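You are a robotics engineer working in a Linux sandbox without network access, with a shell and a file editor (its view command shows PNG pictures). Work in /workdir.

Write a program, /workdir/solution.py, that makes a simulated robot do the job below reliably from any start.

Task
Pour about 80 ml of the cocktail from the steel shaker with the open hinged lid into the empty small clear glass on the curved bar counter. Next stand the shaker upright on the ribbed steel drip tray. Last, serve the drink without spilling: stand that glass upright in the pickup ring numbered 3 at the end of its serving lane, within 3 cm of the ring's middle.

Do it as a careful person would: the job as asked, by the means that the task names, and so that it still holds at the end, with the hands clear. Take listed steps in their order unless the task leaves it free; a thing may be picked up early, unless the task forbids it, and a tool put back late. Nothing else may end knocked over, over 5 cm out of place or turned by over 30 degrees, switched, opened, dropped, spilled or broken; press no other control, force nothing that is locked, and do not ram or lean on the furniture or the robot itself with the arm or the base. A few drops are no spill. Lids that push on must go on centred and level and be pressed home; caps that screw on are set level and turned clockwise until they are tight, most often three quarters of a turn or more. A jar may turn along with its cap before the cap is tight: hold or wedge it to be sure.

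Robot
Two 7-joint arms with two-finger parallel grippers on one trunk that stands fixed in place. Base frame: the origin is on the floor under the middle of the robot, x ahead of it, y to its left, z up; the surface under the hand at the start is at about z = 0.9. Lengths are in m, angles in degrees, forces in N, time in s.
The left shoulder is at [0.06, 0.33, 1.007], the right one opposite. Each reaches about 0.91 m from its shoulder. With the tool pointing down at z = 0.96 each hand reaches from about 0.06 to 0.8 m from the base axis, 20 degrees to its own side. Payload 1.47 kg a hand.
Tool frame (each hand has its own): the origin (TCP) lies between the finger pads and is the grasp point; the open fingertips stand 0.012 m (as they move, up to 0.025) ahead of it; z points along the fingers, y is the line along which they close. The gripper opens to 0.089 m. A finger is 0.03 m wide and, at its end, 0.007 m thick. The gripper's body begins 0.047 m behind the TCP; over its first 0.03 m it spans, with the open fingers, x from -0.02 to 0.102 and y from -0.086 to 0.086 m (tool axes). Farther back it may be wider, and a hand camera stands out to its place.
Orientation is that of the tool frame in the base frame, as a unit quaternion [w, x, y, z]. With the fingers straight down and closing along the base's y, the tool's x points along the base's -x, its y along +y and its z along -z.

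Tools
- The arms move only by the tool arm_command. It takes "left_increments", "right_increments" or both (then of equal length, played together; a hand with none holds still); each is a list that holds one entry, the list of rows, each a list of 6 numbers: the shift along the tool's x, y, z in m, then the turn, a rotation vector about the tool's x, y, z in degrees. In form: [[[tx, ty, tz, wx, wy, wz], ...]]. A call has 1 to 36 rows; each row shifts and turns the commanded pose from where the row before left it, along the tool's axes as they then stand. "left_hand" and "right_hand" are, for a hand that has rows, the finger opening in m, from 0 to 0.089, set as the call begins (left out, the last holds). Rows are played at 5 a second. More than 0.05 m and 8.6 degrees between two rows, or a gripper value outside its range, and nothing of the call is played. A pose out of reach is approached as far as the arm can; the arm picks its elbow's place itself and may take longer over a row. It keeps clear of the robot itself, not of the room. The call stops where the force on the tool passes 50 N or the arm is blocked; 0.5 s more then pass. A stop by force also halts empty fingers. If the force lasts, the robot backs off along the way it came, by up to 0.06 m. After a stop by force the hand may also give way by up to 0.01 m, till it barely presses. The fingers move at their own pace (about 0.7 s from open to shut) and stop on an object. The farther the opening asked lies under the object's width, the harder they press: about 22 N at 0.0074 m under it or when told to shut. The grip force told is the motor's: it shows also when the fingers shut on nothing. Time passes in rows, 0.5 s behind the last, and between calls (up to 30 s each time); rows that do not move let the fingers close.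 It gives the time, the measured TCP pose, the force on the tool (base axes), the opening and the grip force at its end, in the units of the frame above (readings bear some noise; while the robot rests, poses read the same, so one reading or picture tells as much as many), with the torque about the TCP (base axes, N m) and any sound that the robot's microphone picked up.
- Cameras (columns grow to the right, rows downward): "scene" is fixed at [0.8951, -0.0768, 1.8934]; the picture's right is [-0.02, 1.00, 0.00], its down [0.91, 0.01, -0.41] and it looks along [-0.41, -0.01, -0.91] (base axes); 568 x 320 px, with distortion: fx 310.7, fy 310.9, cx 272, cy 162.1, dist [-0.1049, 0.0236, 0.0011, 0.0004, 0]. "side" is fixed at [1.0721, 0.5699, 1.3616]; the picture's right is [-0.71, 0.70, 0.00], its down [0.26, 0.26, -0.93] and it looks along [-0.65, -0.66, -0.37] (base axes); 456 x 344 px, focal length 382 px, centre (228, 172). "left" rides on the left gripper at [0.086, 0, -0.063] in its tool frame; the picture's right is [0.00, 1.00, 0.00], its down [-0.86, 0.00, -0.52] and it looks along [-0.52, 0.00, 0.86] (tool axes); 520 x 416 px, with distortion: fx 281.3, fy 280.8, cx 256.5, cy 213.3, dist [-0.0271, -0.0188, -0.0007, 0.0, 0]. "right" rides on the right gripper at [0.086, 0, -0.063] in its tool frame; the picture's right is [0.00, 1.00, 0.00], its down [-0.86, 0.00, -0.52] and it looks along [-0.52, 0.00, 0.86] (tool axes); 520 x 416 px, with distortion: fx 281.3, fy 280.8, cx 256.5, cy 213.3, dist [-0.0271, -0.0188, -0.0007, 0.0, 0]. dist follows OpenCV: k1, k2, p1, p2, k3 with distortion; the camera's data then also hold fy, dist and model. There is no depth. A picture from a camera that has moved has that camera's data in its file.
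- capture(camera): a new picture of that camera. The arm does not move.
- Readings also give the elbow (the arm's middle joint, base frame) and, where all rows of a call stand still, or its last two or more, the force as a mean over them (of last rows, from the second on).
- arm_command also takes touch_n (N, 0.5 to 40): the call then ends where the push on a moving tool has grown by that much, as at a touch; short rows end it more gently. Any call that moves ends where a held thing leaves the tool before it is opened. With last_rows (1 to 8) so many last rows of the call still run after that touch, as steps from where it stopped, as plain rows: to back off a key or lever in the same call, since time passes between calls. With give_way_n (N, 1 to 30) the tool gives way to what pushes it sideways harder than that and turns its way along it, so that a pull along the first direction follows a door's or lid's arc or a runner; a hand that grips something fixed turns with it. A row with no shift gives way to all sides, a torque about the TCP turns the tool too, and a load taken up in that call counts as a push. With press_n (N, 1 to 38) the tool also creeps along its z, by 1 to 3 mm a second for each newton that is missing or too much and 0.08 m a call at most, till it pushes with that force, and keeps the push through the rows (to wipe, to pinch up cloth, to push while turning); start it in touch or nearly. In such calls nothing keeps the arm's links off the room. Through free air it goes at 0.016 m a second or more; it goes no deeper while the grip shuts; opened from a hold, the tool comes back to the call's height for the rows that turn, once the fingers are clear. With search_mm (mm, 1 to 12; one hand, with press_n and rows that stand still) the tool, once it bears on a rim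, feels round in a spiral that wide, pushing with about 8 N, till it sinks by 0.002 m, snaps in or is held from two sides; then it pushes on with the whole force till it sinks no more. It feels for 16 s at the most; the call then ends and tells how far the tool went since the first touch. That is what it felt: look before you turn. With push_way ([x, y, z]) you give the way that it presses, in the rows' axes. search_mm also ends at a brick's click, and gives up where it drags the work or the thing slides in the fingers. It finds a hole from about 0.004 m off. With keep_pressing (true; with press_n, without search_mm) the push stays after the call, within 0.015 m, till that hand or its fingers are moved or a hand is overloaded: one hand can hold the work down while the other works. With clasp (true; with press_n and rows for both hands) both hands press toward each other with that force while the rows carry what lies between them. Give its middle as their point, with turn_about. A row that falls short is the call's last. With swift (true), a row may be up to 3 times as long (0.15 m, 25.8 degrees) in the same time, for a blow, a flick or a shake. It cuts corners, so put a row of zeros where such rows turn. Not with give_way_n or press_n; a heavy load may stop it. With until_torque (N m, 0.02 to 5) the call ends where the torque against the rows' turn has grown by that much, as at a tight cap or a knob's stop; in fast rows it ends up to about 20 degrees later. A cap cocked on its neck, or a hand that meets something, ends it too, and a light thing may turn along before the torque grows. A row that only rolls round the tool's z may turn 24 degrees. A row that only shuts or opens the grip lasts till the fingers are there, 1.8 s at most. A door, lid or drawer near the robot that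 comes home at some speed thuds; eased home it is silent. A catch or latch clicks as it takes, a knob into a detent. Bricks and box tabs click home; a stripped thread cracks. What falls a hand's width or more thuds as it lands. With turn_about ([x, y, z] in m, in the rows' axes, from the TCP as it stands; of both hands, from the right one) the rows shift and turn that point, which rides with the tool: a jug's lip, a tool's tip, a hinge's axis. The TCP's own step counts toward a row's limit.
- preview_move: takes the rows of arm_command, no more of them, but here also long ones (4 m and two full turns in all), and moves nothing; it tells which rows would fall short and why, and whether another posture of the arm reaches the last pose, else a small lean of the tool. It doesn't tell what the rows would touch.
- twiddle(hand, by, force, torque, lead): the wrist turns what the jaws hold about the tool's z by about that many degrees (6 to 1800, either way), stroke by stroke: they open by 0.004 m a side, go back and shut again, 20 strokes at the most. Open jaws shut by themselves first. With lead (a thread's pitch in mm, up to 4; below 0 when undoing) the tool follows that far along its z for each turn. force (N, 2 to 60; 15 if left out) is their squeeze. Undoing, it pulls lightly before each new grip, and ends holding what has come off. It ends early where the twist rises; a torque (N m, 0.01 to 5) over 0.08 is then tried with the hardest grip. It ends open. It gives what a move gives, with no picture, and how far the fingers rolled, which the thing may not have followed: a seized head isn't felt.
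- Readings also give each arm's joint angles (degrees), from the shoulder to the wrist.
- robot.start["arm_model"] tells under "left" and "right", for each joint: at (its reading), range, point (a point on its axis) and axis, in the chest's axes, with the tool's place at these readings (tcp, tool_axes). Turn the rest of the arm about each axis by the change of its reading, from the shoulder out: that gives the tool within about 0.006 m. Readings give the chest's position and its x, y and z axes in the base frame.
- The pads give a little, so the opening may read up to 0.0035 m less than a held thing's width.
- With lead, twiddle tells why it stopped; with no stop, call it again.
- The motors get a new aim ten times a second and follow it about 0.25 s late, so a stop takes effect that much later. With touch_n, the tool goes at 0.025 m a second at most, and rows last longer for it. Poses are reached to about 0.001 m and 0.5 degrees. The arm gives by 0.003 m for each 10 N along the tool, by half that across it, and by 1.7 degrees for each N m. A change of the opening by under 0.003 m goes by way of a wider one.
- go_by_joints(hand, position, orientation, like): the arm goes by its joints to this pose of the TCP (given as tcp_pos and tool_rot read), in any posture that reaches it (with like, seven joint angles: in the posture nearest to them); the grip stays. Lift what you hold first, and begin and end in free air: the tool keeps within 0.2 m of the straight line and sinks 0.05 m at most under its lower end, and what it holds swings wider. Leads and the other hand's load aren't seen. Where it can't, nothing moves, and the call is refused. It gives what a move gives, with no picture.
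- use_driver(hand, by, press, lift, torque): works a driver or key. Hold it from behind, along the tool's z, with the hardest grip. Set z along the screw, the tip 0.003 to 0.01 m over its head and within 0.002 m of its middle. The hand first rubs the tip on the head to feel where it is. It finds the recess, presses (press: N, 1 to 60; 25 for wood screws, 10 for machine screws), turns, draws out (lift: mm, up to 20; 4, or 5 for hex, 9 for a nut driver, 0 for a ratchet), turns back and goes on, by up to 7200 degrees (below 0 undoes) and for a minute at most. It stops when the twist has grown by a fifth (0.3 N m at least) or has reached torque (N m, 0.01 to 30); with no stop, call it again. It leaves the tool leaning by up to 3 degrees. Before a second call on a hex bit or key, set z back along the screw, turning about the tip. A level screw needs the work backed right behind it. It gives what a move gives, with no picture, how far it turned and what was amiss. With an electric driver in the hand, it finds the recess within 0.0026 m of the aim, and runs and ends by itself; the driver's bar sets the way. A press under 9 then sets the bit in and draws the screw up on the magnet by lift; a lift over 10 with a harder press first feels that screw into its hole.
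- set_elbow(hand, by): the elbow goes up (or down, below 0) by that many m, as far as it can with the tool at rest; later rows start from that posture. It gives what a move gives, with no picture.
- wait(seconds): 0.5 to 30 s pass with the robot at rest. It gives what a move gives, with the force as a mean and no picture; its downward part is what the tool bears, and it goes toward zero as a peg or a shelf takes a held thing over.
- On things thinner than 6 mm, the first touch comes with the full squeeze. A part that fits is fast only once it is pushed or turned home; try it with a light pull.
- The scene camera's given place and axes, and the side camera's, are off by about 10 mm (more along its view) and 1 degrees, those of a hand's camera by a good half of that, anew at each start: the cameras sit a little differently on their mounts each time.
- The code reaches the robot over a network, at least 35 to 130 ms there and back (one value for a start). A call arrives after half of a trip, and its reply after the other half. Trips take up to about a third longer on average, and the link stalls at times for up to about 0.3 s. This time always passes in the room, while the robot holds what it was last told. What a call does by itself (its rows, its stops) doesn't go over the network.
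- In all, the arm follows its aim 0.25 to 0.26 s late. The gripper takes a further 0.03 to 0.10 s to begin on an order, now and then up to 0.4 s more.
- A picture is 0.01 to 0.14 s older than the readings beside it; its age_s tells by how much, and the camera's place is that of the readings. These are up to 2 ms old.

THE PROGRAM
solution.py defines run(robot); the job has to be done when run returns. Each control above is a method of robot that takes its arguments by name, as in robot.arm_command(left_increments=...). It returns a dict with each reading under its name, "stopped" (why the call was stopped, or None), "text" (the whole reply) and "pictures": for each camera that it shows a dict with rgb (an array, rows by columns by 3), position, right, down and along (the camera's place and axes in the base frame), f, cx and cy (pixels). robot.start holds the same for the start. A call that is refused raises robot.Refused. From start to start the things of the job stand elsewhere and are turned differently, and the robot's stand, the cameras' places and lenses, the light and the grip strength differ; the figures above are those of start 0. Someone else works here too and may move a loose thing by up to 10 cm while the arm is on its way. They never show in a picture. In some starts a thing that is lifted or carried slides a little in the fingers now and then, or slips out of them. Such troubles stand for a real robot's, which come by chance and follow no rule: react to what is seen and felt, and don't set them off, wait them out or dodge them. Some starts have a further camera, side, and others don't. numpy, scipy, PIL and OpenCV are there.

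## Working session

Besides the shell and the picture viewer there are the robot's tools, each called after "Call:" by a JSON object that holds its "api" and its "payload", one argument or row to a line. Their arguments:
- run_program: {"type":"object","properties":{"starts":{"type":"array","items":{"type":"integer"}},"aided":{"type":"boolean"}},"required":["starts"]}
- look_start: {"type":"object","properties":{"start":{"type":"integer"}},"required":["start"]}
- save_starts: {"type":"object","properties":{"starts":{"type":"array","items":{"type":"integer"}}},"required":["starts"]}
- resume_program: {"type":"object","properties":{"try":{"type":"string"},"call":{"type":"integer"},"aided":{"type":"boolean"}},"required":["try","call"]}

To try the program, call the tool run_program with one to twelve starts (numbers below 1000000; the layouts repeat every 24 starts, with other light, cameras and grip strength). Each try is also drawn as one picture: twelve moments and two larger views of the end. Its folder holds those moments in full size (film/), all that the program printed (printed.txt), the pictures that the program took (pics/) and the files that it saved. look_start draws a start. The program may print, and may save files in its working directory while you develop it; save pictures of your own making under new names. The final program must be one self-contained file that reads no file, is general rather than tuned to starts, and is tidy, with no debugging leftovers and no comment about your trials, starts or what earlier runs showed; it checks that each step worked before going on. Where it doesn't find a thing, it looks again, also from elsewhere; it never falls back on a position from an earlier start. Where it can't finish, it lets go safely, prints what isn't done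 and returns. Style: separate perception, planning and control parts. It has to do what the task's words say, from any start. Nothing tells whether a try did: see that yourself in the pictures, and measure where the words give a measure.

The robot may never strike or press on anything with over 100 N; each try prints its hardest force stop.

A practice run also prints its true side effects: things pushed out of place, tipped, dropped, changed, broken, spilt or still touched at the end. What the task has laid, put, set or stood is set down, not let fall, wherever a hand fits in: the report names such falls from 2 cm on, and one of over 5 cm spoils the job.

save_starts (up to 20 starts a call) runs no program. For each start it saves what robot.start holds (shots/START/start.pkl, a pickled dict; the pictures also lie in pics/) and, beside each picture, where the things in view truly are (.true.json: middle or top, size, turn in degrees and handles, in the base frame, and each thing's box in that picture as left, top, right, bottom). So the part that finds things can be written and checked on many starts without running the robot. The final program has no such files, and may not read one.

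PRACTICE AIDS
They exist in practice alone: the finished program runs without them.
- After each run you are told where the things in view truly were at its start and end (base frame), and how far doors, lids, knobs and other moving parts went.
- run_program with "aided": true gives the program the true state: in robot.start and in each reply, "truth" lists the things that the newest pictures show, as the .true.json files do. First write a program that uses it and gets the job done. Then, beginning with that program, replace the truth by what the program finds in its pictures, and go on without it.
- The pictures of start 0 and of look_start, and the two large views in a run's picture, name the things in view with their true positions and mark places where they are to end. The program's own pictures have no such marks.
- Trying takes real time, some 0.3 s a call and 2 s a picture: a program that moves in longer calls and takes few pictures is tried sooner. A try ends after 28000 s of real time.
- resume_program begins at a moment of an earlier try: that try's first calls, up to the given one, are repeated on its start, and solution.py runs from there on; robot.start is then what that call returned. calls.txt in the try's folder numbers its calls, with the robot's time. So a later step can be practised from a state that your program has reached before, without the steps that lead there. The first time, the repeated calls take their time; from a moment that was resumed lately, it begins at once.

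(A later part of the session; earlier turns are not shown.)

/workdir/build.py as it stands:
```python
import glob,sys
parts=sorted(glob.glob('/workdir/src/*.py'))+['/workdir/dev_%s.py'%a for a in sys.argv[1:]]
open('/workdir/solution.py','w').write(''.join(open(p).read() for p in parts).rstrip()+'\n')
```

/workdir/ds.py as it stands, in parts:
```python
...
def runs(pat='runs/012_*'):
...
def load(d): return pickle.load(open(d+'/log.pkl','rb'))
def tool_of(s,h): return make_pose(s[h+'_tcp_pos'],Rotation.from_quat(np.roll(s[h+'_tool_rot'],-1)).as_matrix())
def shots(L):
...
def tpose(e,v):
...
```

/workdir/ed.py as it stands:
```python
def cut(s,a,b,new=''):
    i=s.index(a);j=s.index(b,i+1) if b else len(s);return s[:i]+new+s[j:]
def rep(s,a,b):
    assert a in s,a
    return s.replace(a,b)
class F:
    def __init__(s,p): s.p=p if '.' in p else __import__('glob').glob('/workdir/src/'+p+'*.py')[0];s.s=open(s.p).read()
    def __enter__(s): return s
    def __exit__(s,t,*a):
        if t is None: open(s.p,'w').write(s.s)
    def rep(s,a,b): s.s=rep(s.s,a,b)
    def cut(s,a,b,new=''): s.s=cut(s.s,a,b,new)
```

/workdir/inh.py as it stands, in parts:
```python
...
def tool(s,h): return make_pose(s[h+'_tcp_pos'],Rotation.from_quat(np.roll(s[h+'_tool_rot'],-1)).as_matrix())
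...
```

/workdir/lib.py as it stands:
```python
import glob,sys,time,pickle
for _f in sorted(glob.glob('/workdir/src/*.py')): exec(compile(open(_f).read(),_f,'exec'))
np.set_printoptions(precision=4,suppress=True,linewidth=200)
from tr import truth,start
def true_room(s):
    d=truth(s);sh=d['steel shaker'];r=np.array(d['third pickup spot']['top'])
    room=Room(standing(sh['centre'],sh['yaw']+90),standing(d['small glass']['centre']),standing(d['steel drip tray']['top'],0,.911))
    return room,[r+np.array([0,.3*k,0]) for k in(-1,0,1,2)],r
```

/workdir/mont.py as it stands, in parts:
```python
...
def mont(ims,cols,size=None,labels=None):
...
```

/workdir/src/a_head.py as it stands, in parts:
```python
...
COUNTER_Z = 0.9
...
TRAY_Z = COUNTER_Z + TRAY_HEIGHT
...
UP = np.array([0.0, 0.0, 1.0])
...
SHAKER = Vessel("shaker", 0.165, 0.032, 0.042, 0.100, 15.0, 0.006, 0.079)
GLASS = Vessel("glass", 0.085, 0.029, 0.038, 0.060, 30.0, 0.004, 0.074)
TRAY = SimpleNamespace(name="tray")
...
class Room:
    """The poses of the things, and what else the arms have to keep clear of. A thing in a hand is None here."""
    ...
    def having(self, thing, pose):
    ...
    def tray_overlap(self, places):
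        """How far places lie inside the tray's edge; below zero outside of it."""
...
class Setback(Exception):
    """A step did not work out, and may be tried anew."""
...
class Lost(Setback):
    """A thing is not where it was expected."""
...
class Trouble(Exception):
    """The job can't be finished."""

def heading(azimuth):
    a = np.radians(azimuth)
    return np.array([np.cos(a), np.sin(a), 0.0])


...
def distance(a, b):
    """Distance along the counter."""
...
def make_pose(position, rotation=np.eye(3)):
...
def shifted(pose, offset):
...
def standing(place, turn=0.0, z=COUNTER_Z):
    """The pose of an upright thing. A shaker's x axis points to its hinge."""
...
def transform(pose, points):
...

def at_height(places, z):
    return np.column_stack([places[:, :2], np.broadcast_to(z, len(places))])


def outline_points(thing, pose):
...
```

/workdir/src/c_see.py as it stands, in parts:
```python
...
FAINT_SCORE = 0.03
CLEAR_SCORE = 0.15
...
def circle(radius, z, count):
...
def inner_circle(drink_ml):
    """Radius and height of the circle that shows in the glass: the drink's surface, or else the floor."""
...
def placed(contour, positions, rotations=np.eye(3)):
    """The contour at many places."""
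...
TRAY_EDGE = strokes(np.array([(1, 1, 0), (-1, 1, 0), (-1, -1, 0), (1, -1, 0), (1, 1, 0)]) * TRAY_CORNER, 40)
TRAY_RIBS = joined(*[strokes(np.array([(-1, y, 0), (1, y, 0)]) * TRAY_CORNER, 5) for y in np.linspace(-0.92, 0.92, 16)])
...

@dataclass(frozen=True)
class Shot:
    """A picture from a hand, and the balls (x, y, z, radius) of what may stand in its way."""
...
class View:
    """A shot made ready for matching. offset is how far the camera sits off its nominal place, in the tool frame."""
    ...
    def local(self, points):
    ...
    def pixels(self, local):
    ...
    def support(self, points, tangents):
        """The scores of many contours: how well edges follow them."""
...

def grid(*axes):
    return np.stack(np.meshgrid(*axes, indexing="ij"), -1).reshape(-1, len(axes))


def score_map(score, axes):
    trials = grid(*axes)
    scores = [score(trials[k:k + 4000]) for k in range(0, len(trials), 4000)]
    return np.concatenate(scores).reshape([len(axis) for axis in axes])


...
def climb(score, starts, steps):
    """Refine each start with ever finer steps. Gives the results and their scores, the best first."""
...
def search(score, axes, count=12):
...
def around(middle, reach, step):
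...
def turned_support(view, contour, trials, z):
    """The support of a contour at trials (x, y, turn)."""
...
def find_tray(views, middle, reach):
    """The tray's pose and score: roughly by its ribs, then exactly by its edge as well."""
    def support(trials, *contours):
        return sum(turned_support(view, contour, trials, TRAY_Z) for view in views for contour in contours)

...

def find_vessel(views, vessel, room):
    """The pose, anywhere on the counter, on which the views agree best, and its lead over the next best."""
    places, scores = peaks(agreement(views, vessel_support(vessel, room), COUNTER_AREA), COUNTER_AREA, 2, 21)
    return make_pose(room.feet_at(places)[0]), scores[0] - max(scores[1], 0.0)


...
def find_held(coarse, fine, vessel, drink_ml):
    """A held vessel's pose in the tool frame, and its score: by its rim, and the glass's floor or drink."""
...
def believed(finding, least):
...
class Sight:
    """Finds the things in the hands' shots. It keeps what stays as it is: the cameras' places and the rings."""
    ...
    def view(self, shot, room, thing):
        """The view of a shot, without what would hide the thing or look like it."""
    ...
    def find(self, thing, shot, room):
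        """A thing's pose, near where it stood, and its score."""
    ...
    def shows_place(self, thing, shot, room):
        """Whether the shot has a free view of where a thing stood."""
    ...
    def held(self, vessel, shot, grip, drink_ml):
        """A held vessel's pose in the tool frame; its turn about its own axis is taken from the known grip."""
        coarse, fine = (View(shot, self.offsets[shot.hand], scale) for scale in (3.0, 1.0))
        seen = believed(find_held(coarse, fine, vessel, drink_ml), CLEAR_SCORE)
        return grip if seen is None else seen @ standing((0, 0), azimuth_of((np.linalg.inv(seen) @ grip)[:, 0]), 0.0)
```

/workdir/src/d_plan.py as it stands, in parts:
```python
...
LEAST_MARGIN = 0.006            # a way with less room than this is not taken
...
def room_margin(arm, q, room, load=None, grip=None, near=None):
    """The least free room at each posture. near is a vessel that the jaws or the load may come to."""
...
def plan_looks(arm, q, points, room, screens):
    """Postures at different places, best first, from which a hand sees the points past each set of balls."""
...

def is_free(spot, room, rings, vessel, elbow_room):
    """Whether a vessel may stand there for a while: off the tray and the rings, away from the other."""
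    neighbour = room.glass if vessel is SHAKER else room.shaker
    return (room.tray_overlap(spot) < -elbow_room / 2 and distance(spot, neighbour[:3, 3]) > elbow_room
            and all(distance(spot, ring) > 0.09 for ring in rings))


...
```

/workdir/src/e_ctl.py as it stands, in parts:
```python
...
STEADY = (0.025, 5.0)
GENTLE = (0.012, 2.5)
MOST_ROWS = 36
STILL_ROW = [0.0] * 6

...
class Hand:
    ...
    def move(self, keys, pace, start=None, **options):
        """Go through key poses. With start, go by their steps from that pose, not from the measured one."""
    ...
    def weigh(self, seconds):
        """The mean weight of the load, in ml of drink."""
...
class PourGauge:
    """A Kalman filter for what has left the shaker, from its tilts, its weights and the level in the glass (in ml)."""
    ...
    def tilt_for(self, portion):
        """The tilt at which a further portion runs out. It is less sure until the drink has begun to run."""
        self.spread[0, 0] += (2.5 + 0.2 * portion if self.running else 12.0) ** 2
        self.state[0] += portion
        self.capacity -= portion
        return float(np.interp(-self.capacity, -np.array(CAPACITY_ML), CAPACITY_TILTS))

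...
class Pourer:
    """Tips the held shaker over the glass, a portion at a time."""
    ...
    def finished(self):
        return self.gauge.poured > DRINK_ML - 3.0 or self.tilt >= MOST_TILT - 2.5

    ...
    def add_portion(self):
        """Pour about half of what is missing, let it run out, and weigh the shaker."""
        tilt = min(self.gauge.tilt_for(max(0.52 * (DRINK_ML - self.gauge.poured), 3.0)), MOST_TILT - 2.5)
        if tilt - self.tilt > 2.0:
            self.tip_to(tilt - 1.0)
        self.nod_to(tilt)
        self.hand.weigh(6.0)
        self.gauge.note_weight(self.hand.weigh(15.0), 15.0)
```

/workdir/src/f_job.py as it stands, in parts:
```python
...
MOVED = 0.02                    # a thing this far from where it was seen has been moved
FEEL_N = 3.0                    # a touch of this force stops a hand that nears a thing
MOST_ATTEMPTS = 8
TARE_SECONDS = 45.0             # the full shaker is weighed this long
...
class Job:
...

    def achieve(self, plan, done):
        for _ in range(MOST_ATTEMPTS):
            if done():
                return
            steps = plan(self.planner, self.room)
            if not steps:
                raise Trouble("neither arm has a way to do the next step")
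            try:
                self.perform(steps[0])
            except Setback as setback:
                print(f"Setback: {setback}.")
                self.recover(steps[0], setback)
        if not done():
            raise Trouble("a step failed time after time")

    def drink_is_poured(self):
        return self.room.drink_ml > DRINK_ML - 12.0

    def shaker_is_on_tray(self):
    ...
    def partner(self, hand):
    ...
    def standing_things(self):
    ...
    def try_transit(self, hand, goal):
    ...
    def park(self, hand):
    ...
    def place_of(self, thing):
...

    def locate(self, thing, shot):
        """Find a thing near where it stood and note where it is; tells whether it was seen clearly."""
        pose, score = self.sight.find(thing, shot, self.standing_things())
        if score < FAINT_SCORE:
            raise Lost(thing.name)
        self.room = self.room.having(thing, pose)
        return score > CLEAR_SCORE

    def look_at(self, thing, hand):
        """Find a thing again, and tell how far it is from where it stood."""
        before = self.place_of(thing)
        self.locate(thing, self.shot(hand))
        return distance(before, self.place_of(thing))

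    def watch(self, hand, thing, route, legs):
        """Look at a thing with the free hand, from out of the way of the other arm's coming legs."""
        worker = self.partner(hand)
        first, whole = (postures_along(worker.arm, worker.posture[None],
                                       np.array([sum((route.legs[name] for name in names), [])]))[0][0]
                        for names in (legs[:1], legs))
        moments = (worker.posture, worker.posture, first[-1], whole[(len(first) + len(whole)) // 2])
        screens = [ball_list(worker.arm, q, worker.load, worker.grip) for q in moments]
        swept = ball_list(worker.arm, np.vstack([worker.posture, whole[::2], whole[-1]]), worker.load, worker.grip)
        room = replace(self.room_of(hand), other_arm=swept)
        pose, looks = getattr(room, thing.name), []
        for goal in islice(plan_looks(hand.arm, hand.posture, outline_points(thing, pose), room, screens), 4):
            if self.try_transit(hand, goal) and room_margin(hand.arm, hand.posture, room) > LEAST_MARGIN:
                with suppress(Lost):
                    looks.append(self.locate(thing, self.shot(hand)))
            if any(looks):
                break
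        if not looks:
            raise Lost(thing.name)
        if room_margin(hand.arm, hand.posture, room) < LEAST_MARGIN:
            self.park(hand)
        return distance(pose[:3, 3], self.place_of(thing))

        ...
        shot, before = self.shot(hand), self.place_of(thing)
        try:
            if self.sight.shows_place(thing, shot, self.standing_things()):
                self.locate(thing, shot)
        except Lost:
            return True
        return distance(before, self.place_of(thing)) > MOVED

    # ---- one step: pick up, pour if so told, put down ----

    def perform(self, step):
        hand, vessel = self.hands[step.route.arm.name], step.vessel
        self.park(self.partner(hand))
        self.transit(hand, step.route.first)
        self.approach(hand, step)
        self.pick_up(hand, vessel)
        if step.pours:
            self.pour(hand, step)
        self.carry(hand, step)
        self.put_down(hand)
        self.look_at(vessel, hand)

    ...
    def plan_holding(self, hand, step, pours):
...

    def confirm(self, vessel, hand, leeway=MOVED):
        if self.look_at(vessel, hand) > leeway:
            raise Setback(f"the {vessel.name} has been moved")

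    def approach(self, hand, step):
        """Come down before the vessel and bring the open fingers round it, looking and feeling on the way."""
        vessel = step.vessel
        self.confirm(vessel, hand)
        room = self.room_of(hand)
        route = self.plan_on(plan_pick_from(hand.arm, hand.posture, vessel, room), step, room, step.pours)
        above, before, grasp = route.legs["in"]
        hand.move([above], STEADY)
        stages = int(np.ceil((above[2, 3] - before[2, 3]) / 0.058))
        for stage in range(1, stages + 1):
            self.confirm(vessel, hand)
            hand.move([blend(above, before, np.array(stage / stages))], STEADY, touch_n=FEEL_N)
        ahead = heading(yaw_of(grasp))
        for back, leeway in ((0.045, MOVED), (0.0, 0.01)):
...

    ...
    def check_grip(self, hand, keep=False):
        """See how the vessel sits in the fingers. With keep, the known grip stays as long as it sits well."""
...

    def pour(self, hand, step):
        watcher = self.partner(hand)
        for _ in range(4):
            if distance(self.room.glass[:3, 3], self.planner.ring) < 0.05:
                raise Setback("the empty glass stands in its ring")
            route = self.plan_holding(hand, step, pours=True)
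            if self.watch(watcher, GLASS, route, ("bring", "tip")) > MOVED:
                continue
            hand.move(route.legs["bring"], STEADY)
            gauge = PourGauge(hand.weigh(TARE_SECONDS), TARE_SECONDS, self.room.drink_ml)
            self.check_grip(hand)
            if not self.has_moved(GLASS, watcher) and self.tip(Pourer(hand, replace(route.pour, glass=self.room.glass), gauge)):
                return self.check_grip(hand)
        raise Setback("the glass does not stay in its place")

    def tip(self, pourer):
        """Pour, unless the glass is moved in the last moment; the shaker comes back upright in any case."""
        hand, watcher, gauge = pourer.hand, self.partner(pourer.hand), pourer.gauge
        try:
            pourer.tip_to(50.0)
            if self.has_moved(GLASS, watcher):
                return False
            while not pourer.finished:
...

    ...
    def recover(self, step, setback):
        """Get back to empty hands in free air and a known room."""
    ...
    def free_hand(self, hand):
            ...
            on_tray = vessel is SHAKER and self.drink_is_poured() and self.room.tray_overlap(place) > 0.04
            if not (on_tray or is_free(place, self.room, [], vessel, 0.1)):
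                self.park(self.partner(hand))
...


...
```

View /workdir/v/a.png

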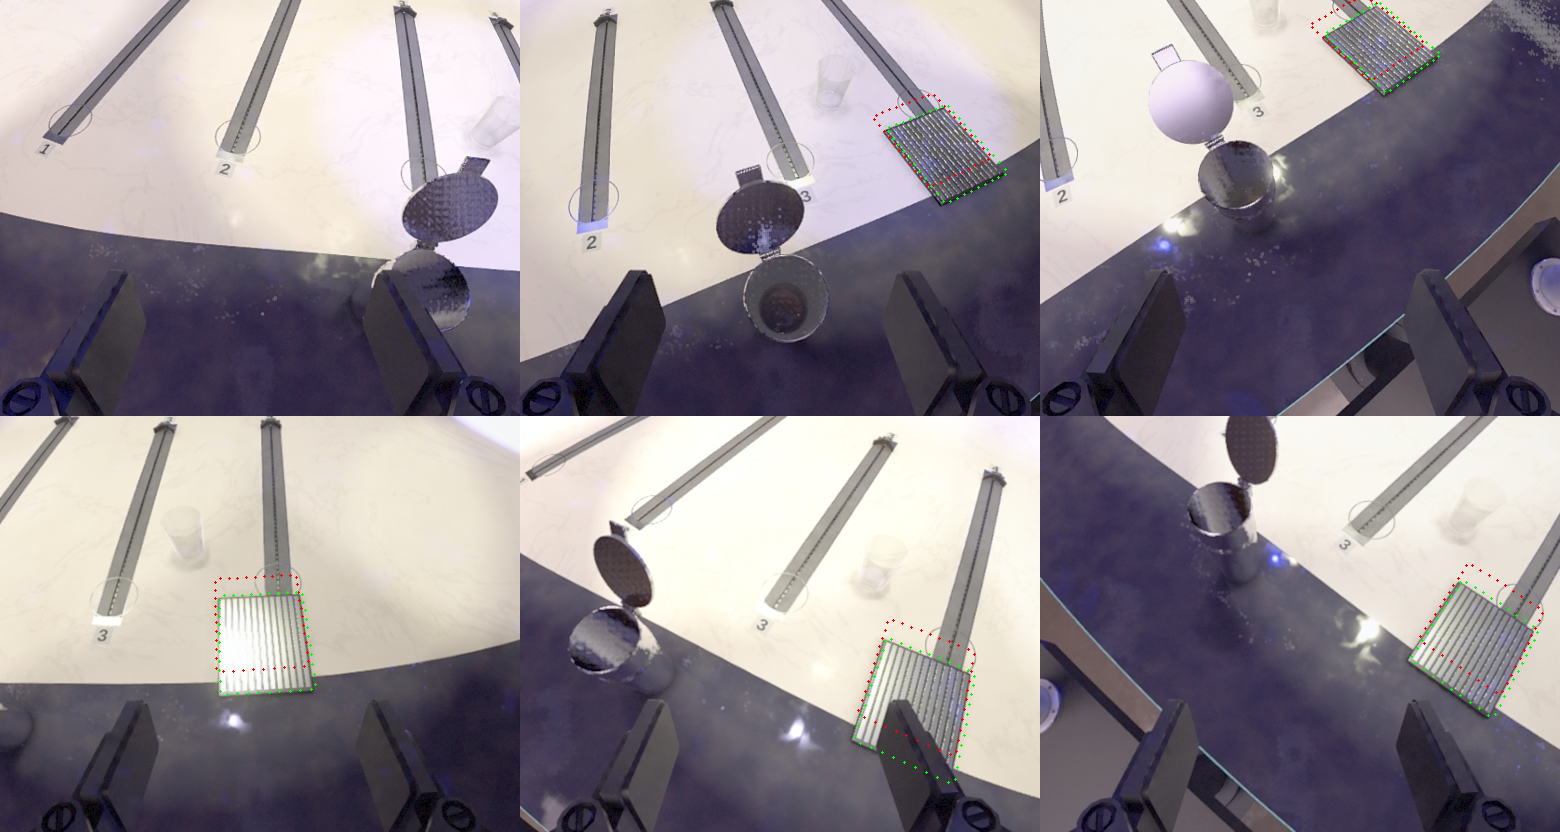

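```bash
cd /workdir && python - <<'E'
from ed import *
with F('c') as f:
    f.cut('''    def support(trials, *contours):''','''def find_vessel(views''','''    def support(contour, trials):
        return sum(turned_support(view, contour, trials, TRAY_Z) for view in views)

    axes = [around(middle[0], reach[0], 0.02), around(middle[1], reach[1], 0.02), np.arange(-90.0, 90.0, 15.0)]
    x, y, turn = search(partial(support, TRAY_RIBS), axes, 3)[0][0]
    found, scores = search(lambda trials: (2 * support(TRAY_RIBS, trials) + support(TRAY_EDGE, trials)) / 3,
                           [around(x, 0.06, 0.004), around(y, 0.06, 0.004), around(turn, 8.0, 2.5)], 6)
    return standing(found[0], found[0][2], TRAY_Z), scores[0]


''')
    f.rep('''        seen = believed(find_held(coarse, fine, vessel, drink_ml), CLEAR_SCORE)
''','''        amounts = {share * drink_ml * (vessel is GLASS) for share in (0.88, 1.0, 1.12)}
        seen = believed(max((find_held(coarse, fine, vessel, ml) for ml in amounts), key=lambda f: f[1]), CLEAR_SCORE)
''')
E
cat > k5.py <<'E'
from ds import *;from cam import gam;from mont import *
ims=[];lab=[]
for d in runs(sys.argv[1]):
    L=load(d);S=shots(L);z=Sight();z.offsets,z.rings,z.ring=pickle.load(open(d+'/sight.pkl','rb'));SC=pickle.load(open(d+'/scores.pkl','rb'))
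    i,_,sc,_,ml=[x for x in SC if x[1]=='level'][-1];_,s,e=[x for x in S if x[0]==i][0];P=e['job']['glass'];f=z.view(s,Room(),None)
    u,v=f.pixels(f.local(P[:3,3]+UP*.045));u,v=int(u),int(v);im=gam(f.rgb);im[f.depth<np.linalg.norm(f.eye-P[:3,3]),1]//=2
    im=cv2.resize(np.pad(im,((70,70),(70,70),(0,0)))[v:v+140,u:u+140],None,fx=2.6,fy=2.6,interpolation=cv2.INTER_CUBIC)
    for c in(circle(.038,.085,16),circle(*inner_circle(ml),14)):
        for a,b in zip(*f.pixels(f.local(transform(P,c[0])))): cv2.circle(im,(int((a-u+70.5)*2.6),int((b-v+70.5)*2.6)),1,(0,0,255),-1)
    ims.append(im);lab.append(d[-3:]+' %.0f %.2f'%(ml,sc))
cv2.imwrite('v/a.png',mont(ims,4,labels=lab))
E
cat > amt.py <<'E'
"""poured amount from the pictures of the held glass"""
from ds import *
for d in runs(sys.argv[1]):
    L=load(d);off=pickle.load(open(d+'/sight.pkl','rb'))[0];out=[];A=np.arange(50,120,.5)
    for i,s,e in shots(L):
        if (e['job'] or {'loads':{s.hand:(None,0)}})['loads'][s.hand][0]!='glass' or not any('nod_to' in x['tag'] for x in L[:i]) or len(out)>1: continue
        c,f=View(s,off[s.hand],3.),View(s,off[s.hand]);G,sc=find_held(c,f,GLASS,82);P=f.tool@G
        rim=circle(.038,.085,80);T,_=climb(lambda t:f.support(*placed(rim,P[:3,3]+t,P[:3,:3])),np.zeros((1,3)),[.0005]*3);P=shifted(P,T[0]);sh=grid(*[around(0.,.0041,.0005)]*2)
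        prof=np.array([f.support(*placed(circle(*inner_circle(a),60),P[:3,3]+at_height(sh,0.),P[:3,:3])).max() for a in A]);out.append('%.0f(%.2f)'%(A[prof.argmax()],prof.max()))
    t=open(d+'/printed.txt').read().split('\n');print(d.split('start')[1],'gauge',[l.split()[1] for l in t if l.startswith('Done')],'held',*out,'level',[l.split()[1] for l in t if l.startswith('  level')][-1:],flush=True)
E
export OMP_NUM_THREADS=1; python k5.py 'runs/013_*' & python amt.py 'runs/013_*'; wait
```

```text
125 gauge ['83'] held 82(0.76) 80(0.80) level []
129 gauge ['79'] held 80(0.99) 80(0.92) level ['80.2']
130 gauge ['81'] held 88(0.71) 88(0.68) level ['86.4']
133 gauge ['77'] held 80(0.99) 80(0.95) level ['74.9']
134 gauge ['85'] held 84(1.00) 85(0.94) level []
135 gauge ['88'] held 89(1.01) 89(1.02) level []
136 gauge ['79'] held 80(0.98) 79(0.90) level ['77.0']
137 gauge ['78'] held 72(0.64) 74(0.92) level ['82.5']
138 gauge ['81'] held 80(0.73) 80(0.69) level ['78.4']
140 gauge ['81'] held 74(0.96) 74(0.90) level []
142 gauge ['81'] held 79(0.88) 78(0.90) level []
143 gauge ['86'] held 79(0.67) 78(0.83) level ['29.6']
```

View /workdir/v/a.png

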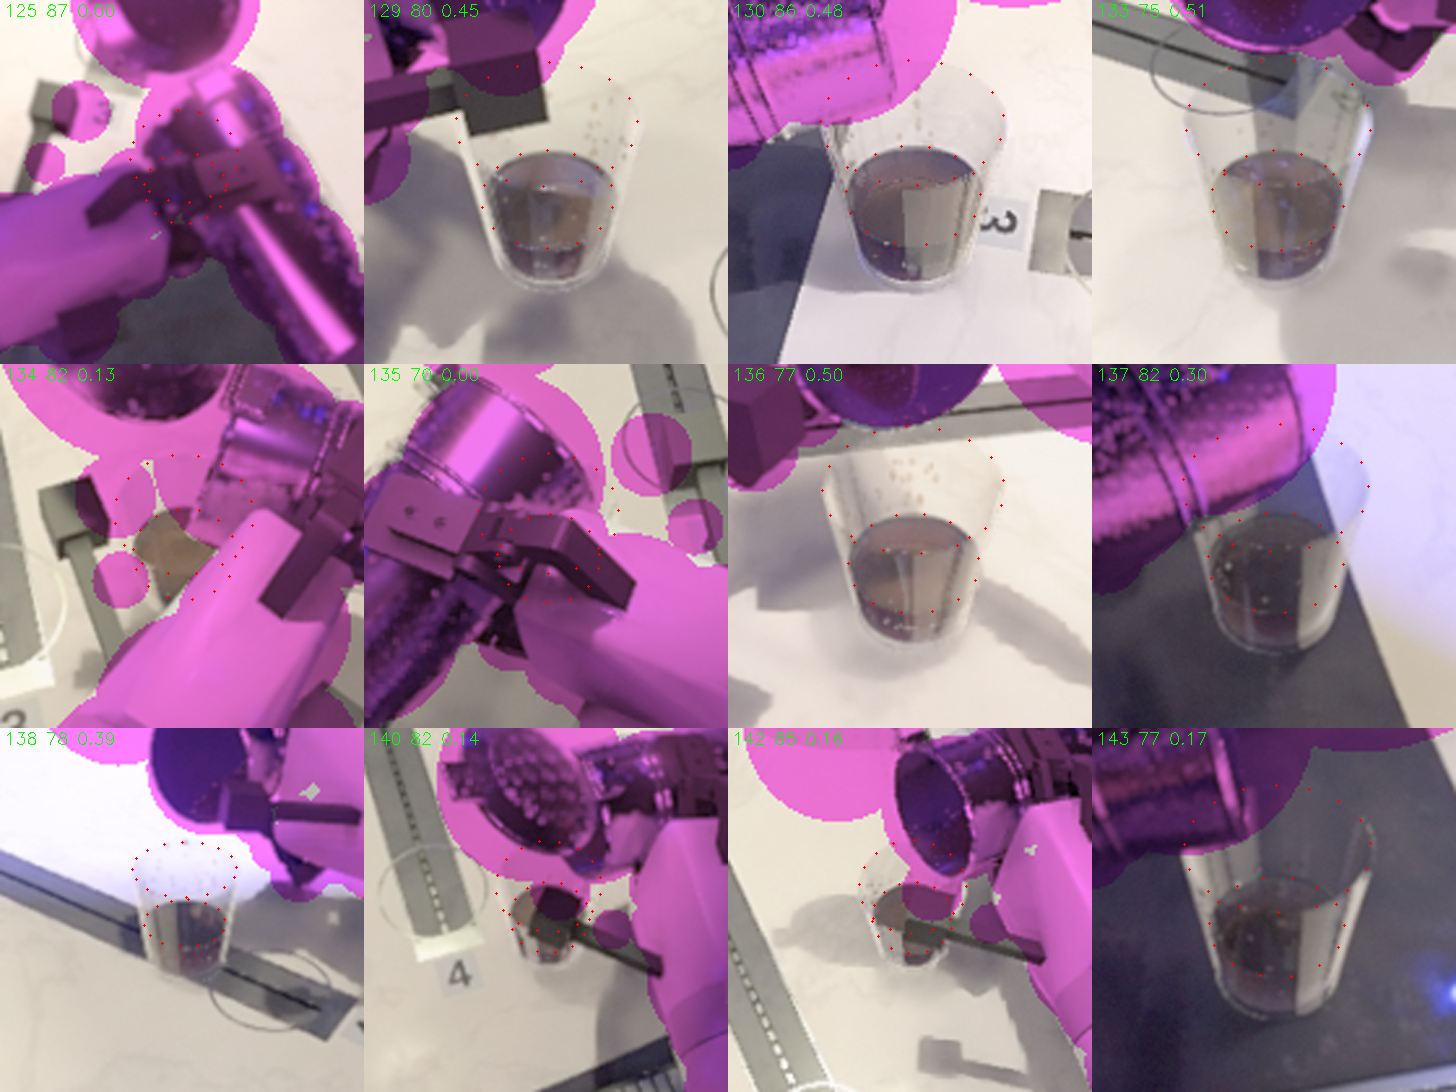

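```bash
cd /workdir && python - <<'E'
from ed import *
with F('e') as f:
    f.rep("        self.capacity -= portion\n","        self.capacity -= portion - NOD_ML * self.running\n")
    f.rep("MOST_ROWS = 36\n","NOD_ML = 3.5                    # what a nod of the tilted shaker brings out by itself\nMOST_ROWS = 36\n")
    f.rep("self.gauge.poured), 3.0))","self.gauge.poured), 5.0))")
    f.rep("DRINK_ML - 3.0 or","DRINK_ML - 3.5 or")
E
cat > k6.py <<'E'
from ds import *
for d in runs(sys.argv[1]):
    L=load(d);i=[i for i,e in enumerate(L) if 'nod_to' in e['tag']][0];e=L[i+3];j=e['job'];T=tpose(e,GLASS);SC=pickle.load(open(d+'/scores.pkl','rb'))
    k=[k for k,x in enumerate(L) if x['job'] and x['job']['glass'] is not None][0]
    print(d[-3:],'survey',((L[k]['job']['glass']-tpose(L[k],GLASS))[:2,3]*1000).round(),'pour',((j['glass']-T)[:2,3]*1000).round(),[(x[0],round(x[2],2),*((x[4]-tpose(L[x[0]],GLASS))[:2,3]*1000).round().astype(int).tolist()) for x in SC if x[1]=='glass' and 'pour' in L[x[0]]['tag']])
E
OMP_NUM_THREADS=1 python k6.py 'runs/013_*'
```

```text
125 survey [0. 0.] pour [ 4. -4.] [(83, 0.2, 2, -8), (121, 0.2, 4, -4), (126, 0.27, 4, -4)]
129 survey [ 1. -3.] pour [3. 1.] [(52, 0.35, 3, -1), (57, 0.34, 2, 0), (59, 0.31, 3, 1)]
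130 survey [ 2. -1.] pour [-2.  2.] [(82, 0.27, -1, 1), (87, 0.38, -2, 3), (89, 0.4, -2, 2)]
133 survey [ 0. -4.] pour [-2. -1.] [(50, 0.36, -2, -1), (55, 0.32, -2, 0), (57, 0.25, -2, -1)]
134 survey [-1.  0.] pour [1. 1.] [(54, 0.44, 1, 1), (59, 0.47, 1, 1)]
135 survey [3. 1.] pour [5. 1.] [(48, 0.43, 5, 1), (53, 0.33, 5, 1)]
136 survey [ 3. -1.] pour [-1. -3.] [(54, 0.3, 0, -2), (59, 0.29, 1, -2), (61, 0.14, -1, -3)]
137 survey [-2.  0.] pour [-1.  0.] [(55, 0.26, -1, 1), (60, 0.3, -1, 1), (62, 0.28, -1, 0)]
138 survey [ 7. -1.] pour [ 10. -12.] [(145, 0.21, 8, -10), (150, 0.14, 9, -11), (152, 0.22, 10, -12)]
140 survey [ 0. -3.] pour [2. 1.] [(51, 0.33, 1, 1), (56, 0.37, 1, 1), (58, 0.34, 2, 1)]
142 survey [1. 0.] pour [2. 3.] [(72, 0.36, 4, 2), (77, 0.36, 3, 3), (79, 0.34, 2, 3)]
143 survey [1. 0.] pour [2. 3.] [(51, 0.3, 0, 3), (56, 0.27, 1, 1), (58, 0.26, 2, 3)]
```

```bash
cd /workdir && python - <<'E'
from ed import *
with F('d') as f:
    f.cut('def is_free','@dataclass(frozen=True)\nclass Step','''def is_free(spot, room, vessel, elbow_room=0.0):
    """Whether a vessel may stand there for a while: off the tray, and clear of the other vessel."""
    neighbour = getattr(room, fellow(vessel).name)
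    return (room.tray_overlap(spot) < -0.036 - elbow_room
            and distance(spot, neighbour[:3, 3]) > 0.09 + 1.6 * elbow_room)


def free_spots(room, rings, vessel, near):
    spots = at_height(grid(np.arange(0.56, 0.81, 0.06), np.arange(-0.24, 0.37, 0.06)), COUNTER_Z)
    return sorted((spot for spot in spots
                   if is_free(spot, room, vessel, 0.044) and all(distance(spot, ring) > 0.09 for ring in rings)),
                  key=lambda spot: distance(spot, near))


''')
with F('a') as f:
    f.rep('''def heading(''','''def fellow(vessel):
    return GLASS if vessel is SHAKER else SHAKER


def heading(''')
    f.rep('''def at_height(''','''def grid(*axes):
    return np.stack(np.meshgrid(*axes, indexing="ij"), -1).reshape(-1, len(axes))


def at_height(''')
with F('c') as f:
    f.cut('def grid(','def score_map')
with F('f') as f:
    f.rep("MOST_ATTEMPTS = 8","MOST_ATTEMPTS = 12")
    f.cut('    def achieve','    def drink_is_poured','''    def achieve(self, plan, done):
        step = setback = None
        for _ in range(MOST_ATTEMPTS):
            try:
                if setback is not None:
                    self.recover(step, setback)
                if done():
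                    return
                step, setback = next(iter(plan(self.planner, self.room)), None), None
                if step is None:
                    raise Trouble("neither arm has a way to do the next step")
                self.perform(step)
            except Setback as error:
                print(f"Setback: {error}.")
                setback = error
        raise Trouble("a step failed time after time")

''')
    f.rep("is_free(place, self.room, [], vessel, 0.1)","is_free(place, self.room, vessel)")
    f.cut("    def locate","    def watch",'''    def locate(self, thing, shot):
        """Look for a thing near where it stood, and note where it is. Gives the score, None if its place is hidden."""
        pose, score = self.sight.find(thing, shot, self.standing_things())
        if score < CLEAR_SCORE and not self.sight.shows_place(thing, shot, self.standing_things()):
            return None
        if score > FAINT_SCORE:
            self.room = self.room.having(thing, pose)
        return score

    def look_at(self, thing, shot):
        """Find a thing again, and tell how far it is from where it stood."""
        before = self.place_of(thing)
        if (self.locate(thing, shot) or 0.0) <= FAINT_SCORE:
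            raise Lost(thing.name)
        return distance(before, self.place_of(thing))

''')
    f.cut("        pose, looks = getattr","    # ---- one step",'''        pose, scores = getattr(room, thing.name), []
        for goal in islice(plan_looks(hand.arm, hand.posture, outline_points(thing, pose), room, screens), 4):
            if self.try_transit(hand, goal) and room_margin(hand.arm, hand.posture, room) > LEAST_MARGIN:
                score = self.locate(thing, self.shot(hand))
                scores += [] if score is None else [score]
                if max(scores, default=0.0) > CLEAR_SCORE:
                    break
        if scores and max(scores) <= FAINT_SCORE:
            raise Lost(thing.name)
        if room_margin(hand.arm, hand.posture, room) < LEAST_MARGIN:
            self.park(hand)
        return distance(pose[:3, 3], self.place_of(thing))

    def has_moved(self, thing, hand):
        """A further look, which the working arm may block."""
        before = self.place_of(thing)
        score = self.locate(thing, self.shot(hand))
        return score is not None and (score < 0.0 or distance(before, self.place_of(thing)) > MOVED)

''')
    f.s=f.s.replace("self.look_at(vessel, hand)","self.look_at(vessel, self.shot(hand))")
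    f.cut("    def confirm","    def approach",'''    def confirm(self, vessel, hand, leeway=MOVED):
        """See that the vessel still stands in its place, and that the other one has not come in the way."""
        shot, neighbour = self.shot(hand), fellow(vessel)
        if self.look_at(vessel, shot) > leeway:
            raise Setback(f"the {vessel.name} has been moved")
        pose, score = self.sight.find(neighbour, shot, self.room)
        if score > CLEAR_SCORE and distance(pose[:3, 3], self.place_of(neighbour)) > 1.5 * MOVED:
            self.room = self.room.having(neighbour, pose)
            raise Setback(f"the {neighbour.name} has been moved")

''')
    f.cut("    def pour(self","    def tip(self",'''    def pour(self, hand, step):
        """Bring the shaker to the glass and pour. The aim lies between where two looks saw the glass."""
        watcher = self.partner(hand)
        for _ in range(4):
            if distance(self.place_of(GLASS), self.planner.ring) < 0.05:
                raise Setback("the empty glass stands in its ring")
            route = self.plan_holding(hand, step, pours=True)
            if self.watch(watcher, GLASS, route, ("bring", "tip")) > MOVED:
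                continue
            hand.move(route.legs["bring"], STEADY)
            gauge = PourGauge(hand.weigh(TARE_SECONDS), TARE_SECONDS, self.room.drink_ml)
            self.check_grip(hand)
            if self.has_moved(GLASS, watcher):
                continue
            aim = make_pose((route.pour.glass[:3, 3] + self.place_of(GLASS)) / 2)
            if self.tip(Pourer(hand, replace(route.pour, glass=aim), gauge)):
                self.check_grip(hand)
                return
        raise Setback("the glass does not stay in its place")

''')
E
cat > k7.py <<'E'
"""confirm shots: is the target's place shown, and is the neighbour ever falsely seen elsewhere"""
from ds import *
for d in runs(sys.argv[2])[int(sys.argv[1])::2]:
    L=load(d);z=Sight();z.offsets,z.rings,z.ring=pickle.load(open(d+'/sight.pkl','rb'));o=d[-3:]+':';mx=-1;t=time.time();n=0
    for i,s,e in shots(L):
        if 'confirm' not in e['tag']: continue
        room=Room(*[tpose(e,v) for v in(SHAKER,GLASS,TRAY)],drink_ml=80.*any('nod_to' in x['tag'] for x in L[:i]));tool=tool_of(e['state'],s.hand)
        v=min((SHAKER,GLASS),key=lambda v:distance(tpose(e,v)[:3,3],tool[:3,3]+.08*tool[:3,2]));n+=1
        P,sc=z.find(v,s,room)
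        if sc<.2: o+=' %s%d %.2f %s'%(v.name[0],i,sc,z.shows_place(v,s,room))
        w=fellow(v);P,sc=z.find(w,s,room)
        if distance(P[:3,3],getattr(room,w.name)[:3,3])>.03: mx=max(mx,sc)
    print(o,'false neighbour %.2f'%mx,'t%.1f'%((time.time()-t)/n),flush=True)
E
export OMP_NUM_THREADS=1; python k7.py 0 'runs/01[23]_*' > o0.txt 2>&1 & python k7.py 1 'runs/01[23]_*' > o1.txt 2>&1; wait; cat o0.txt o1.txt
```

```text
100: false neighbour -1.00 t2.1
103: false neighbour -1.00 t1.3
107: false neighbour -1.00 t1.3
117: false neighbour -1.00 t1.6
t97: false neighbour -1.00 t1.3
t99: false neighbour -1.00 t1.5
129: false neighbour -1.00 t1.5
133: false neighbour -1.00 t2.1
135: false neighbour -1.00 t1.5
137: false neighbour -1.00 t1.2
140: false neighbour 0.05 t1.4
143: false neighbour -1.00 t1.7
102: false neighbour -1.00 t2.1
104: g96 0.20 True false neighbour -1.00 t1.6
108: g30 0.14 True g32 0.13 True g34 0.11 True g36 0.13 True g38 0.14 True false neighbour -1.00 t1.4
t96: false neighbour -1.00 t1.6
t98: false neighbour -1.00 t1.9
125: false neighbour -1.00 t2.0
130: g32 0.18 True false neighbour -1.00 t1.3
134: false neighbour -1.00 t1.5
136: false neighbour -1.00 t1.2
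138: false neighbour -1.00 t1.1
142: false neighbour -1.00 t1.1
```

```bash
cd /workdir && cat > k8.py <<'E'
"""true moves of standing things between readings"""
from ds import *
for d in sorted(glob.glob(sys.argv[1])):
    try: L=load(d)
    except Exception: continue
    for n in('steel shaker','small glass','steel drip tray'):
        for i in range(1,len(L)):
            a,b=L[i-1],L[i]
            if n not in a.get('truth',{}) or not b.get('job') : continue
            if any(x[0] and x[0] in n for e in(a,b) for x in (e['job'] or {'loads':{}})['loads'].values()): continue
            p,q=[np.array(e['truth'][n].get('centre',e['truth'][n].get('top'))) for e in(a,b)]
            if distance(p,q)>.004: print(d[5:],i,n,p,((q-p)*1000).round(),b['tag'][-40:])
E
OMP_NUM_THREADS=1 python k8.py 'runs/0[01][923]_*'
```

```text
Traceback (most recent call last):
  File "/workdir/k8.py", line 9, in <module>
    if n not in a.get('truth',{}) or not b.get('job') : continue
                ^^^^^
AttributeError: 'tuple' object has no attribute 'get'
```

```bash
cd /workdir && sed -i 's/    for n in(/    if not isinstance(L[0],dict): continue\n    for n in(/' k8.py && OMP_NUM_THREADS=1 python k8.py 'runs/0[01][923]_*'; python lg.py runs/012_start108 28 44 | cut -c1-200
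```

```text
009_start48 32 small glass [ 0.669 -0.293  0.943] [ 73. -14.   0.] _p>approach>move
009_start56 32 small glass [ 0.91  -0.15   0.943] [-38. -37.   6.] _p>approach>move
009_start56 34 small glass [ 0.872 -0.185  0.95 ] [-24.  -9.  -7.] recover>free_hand>draw_back>move
012_start108 39 small glass [ 0.775 -0.267  0.943] [ 17. -77.   0.] _p>approach>move
013_start138 73 steel shaker [ 0.481 -0.019  0.983] [-3. -5.  0.] free_hand>put_down>draw_back>move
28 t40 go_by_j right ansit>try_transit>go_through [ 0.585 -0.235  1.074] w0.0888 F0.3 |s [ 0.793 -0.012  0.983] t0 |g [ 0.775 -0.267  0.943] t0 
29 t41 go_by_j right ansit>try_transit>go_through [ 0.691 -0.275  1.23 ] w0.0888 F-0.2 |s [ 0.793 -0.012  0.983] t0 |g [ 0.775 -0.267  0.943] t0 
30 t41 capture right approach>confirm>sight_of |s [ 0.793 -0.012  0.983] t0 |g [ 0.775 -0.267  0.943] t0 
31 t44 arm_com right _p>approach>move [ 0.691 -0.274  1.23 ] w0.0888 F0.2 |s [ 0.793 -0.012  0.983] t0 |g [ 0.775 -0.267  0.943] t0 
32 t44 capture right approach>confirm>sight_of |s [ 0.793 -0.012  0.983] t0 |g [ 0.775 -0.267  0.943] t0 
33 t46 arm_com right _p>approach>move [ 0.693 -0.273  1.176] w0.0888 F-0.7 |s [ 0.793 -0.012  0.983] t0 |g [ 0.775 -0.267  0.943] t0 
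34 t46 capture right approach>confirm>sight_of |s [ 0.793 -0.012  0.983] t0 |g [ 0.775 -0.267  0.943] t0 
35 t49 arm_com right _p>approach>move [ 0.691 -0.275  1.122] w0.0888 F0.1 |s [ 0.793 -0.012  0.983] t0 |g [ 0.775 -0.267  0.943] t0 
36 t49 capture right approach>confirm>sight_of |s [ 0.793 -0.012  0.983] t0 |g [ 0.775 -0.267  0.943] t0 
37 t52 arm_com right _p>approach>move [ 0.691 -0.275  1.069] w0.0888 F-0.2 |s [ 0.793 -0.012  0.983] t0 |g [ 0.775 -0.267  0.943] t0 
38 t52 capture right approach>confirm>sight_of |s [ 0.793 -0.012  0.983] t0 |g [ 0.775 -0.267  0.943] t0 
39 t55 arm_com right _p>approach>move [ 0.692 -0.274  1.014] w0.0888 F-0.7 |s [ 0.793 -0.012  0.983] t0 |g [ 0.792 -0.344  0.943] t0 
40 t55 capture right approach>confirm>sight_of |s [ 0.793 -0.012  0.983] t0 |g [ 0.792 -0.344  0.943] t0 
41 t58 arm_com right ver>free_hand>draw_back>move [ 0.692 -0.275  1.229] w0.0888 F-0.6 |s [ 0.793 -0.012  0.983] t0 |g [ 0.792 -0.344  0.943] t0 
42 t58 capture right recover>sight_of |s [ 0.793 -0.012  0.983] t0 |g [ 0.792 -0.344  0.943] t0 
43 t68 go_by_j right ansit>try_transit>go_through [ 0.708 -0.342  1.23 ] w0.0888 F-0.3 |s [ 0.793 -0.012  0.983] t0 |g [ 0.792 -0.344  0.943] t0 
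```

```bash
cd /workdir && wc -l src/*.py dev_*.py build.py mock.py && ls
```

```text
  202 src/a_head.py
  152 src/b_kin.py
  470 src/c_see.py
  441 src/d_plan.py
  201 src/e_ctl.py
  389 src/f_job.py
   13 dev_aided.py
   62 dev_rec.py
   32 dev_x1.py
    3 build.py
   63 mock.py
 2028 total
amt.py
build.py
cal.pkl
cam.py
ctl.py
d1.py
dev_aided.py
dev_rec.py
dev_x1.py
ds.py
e1.py
e2.py
e3.py
e4.py
ed.py
f1.py
f2.py
f3.py
f4.py
f5.py
f6.py
g1.py
g2.py
g3.py
g4.py
g5.py
g6.py
g7.py
h1.py
h2.py
h3.py
h4.py
held.pkl
inh.py
k0.py
k1.py
k2.py
k3.py
k4.py
k5.py
k6.py
k7.py
k8.py
kin.py
l1.py
lan.pkl
lg.py
lib.py
log.pkl
lv.py
mock.py
mock0.py
mont.py
o0.txt
o1.txt
o2.txt
off.pkl
p1.out
p1.py
p2.py
p3.py
pics
runs
s1.py
s2.py
s3.py
sh.py
sh2.py
shots
solution.py
src
start0
sv.py
tr.py
v
views.pkl
wn.py
```

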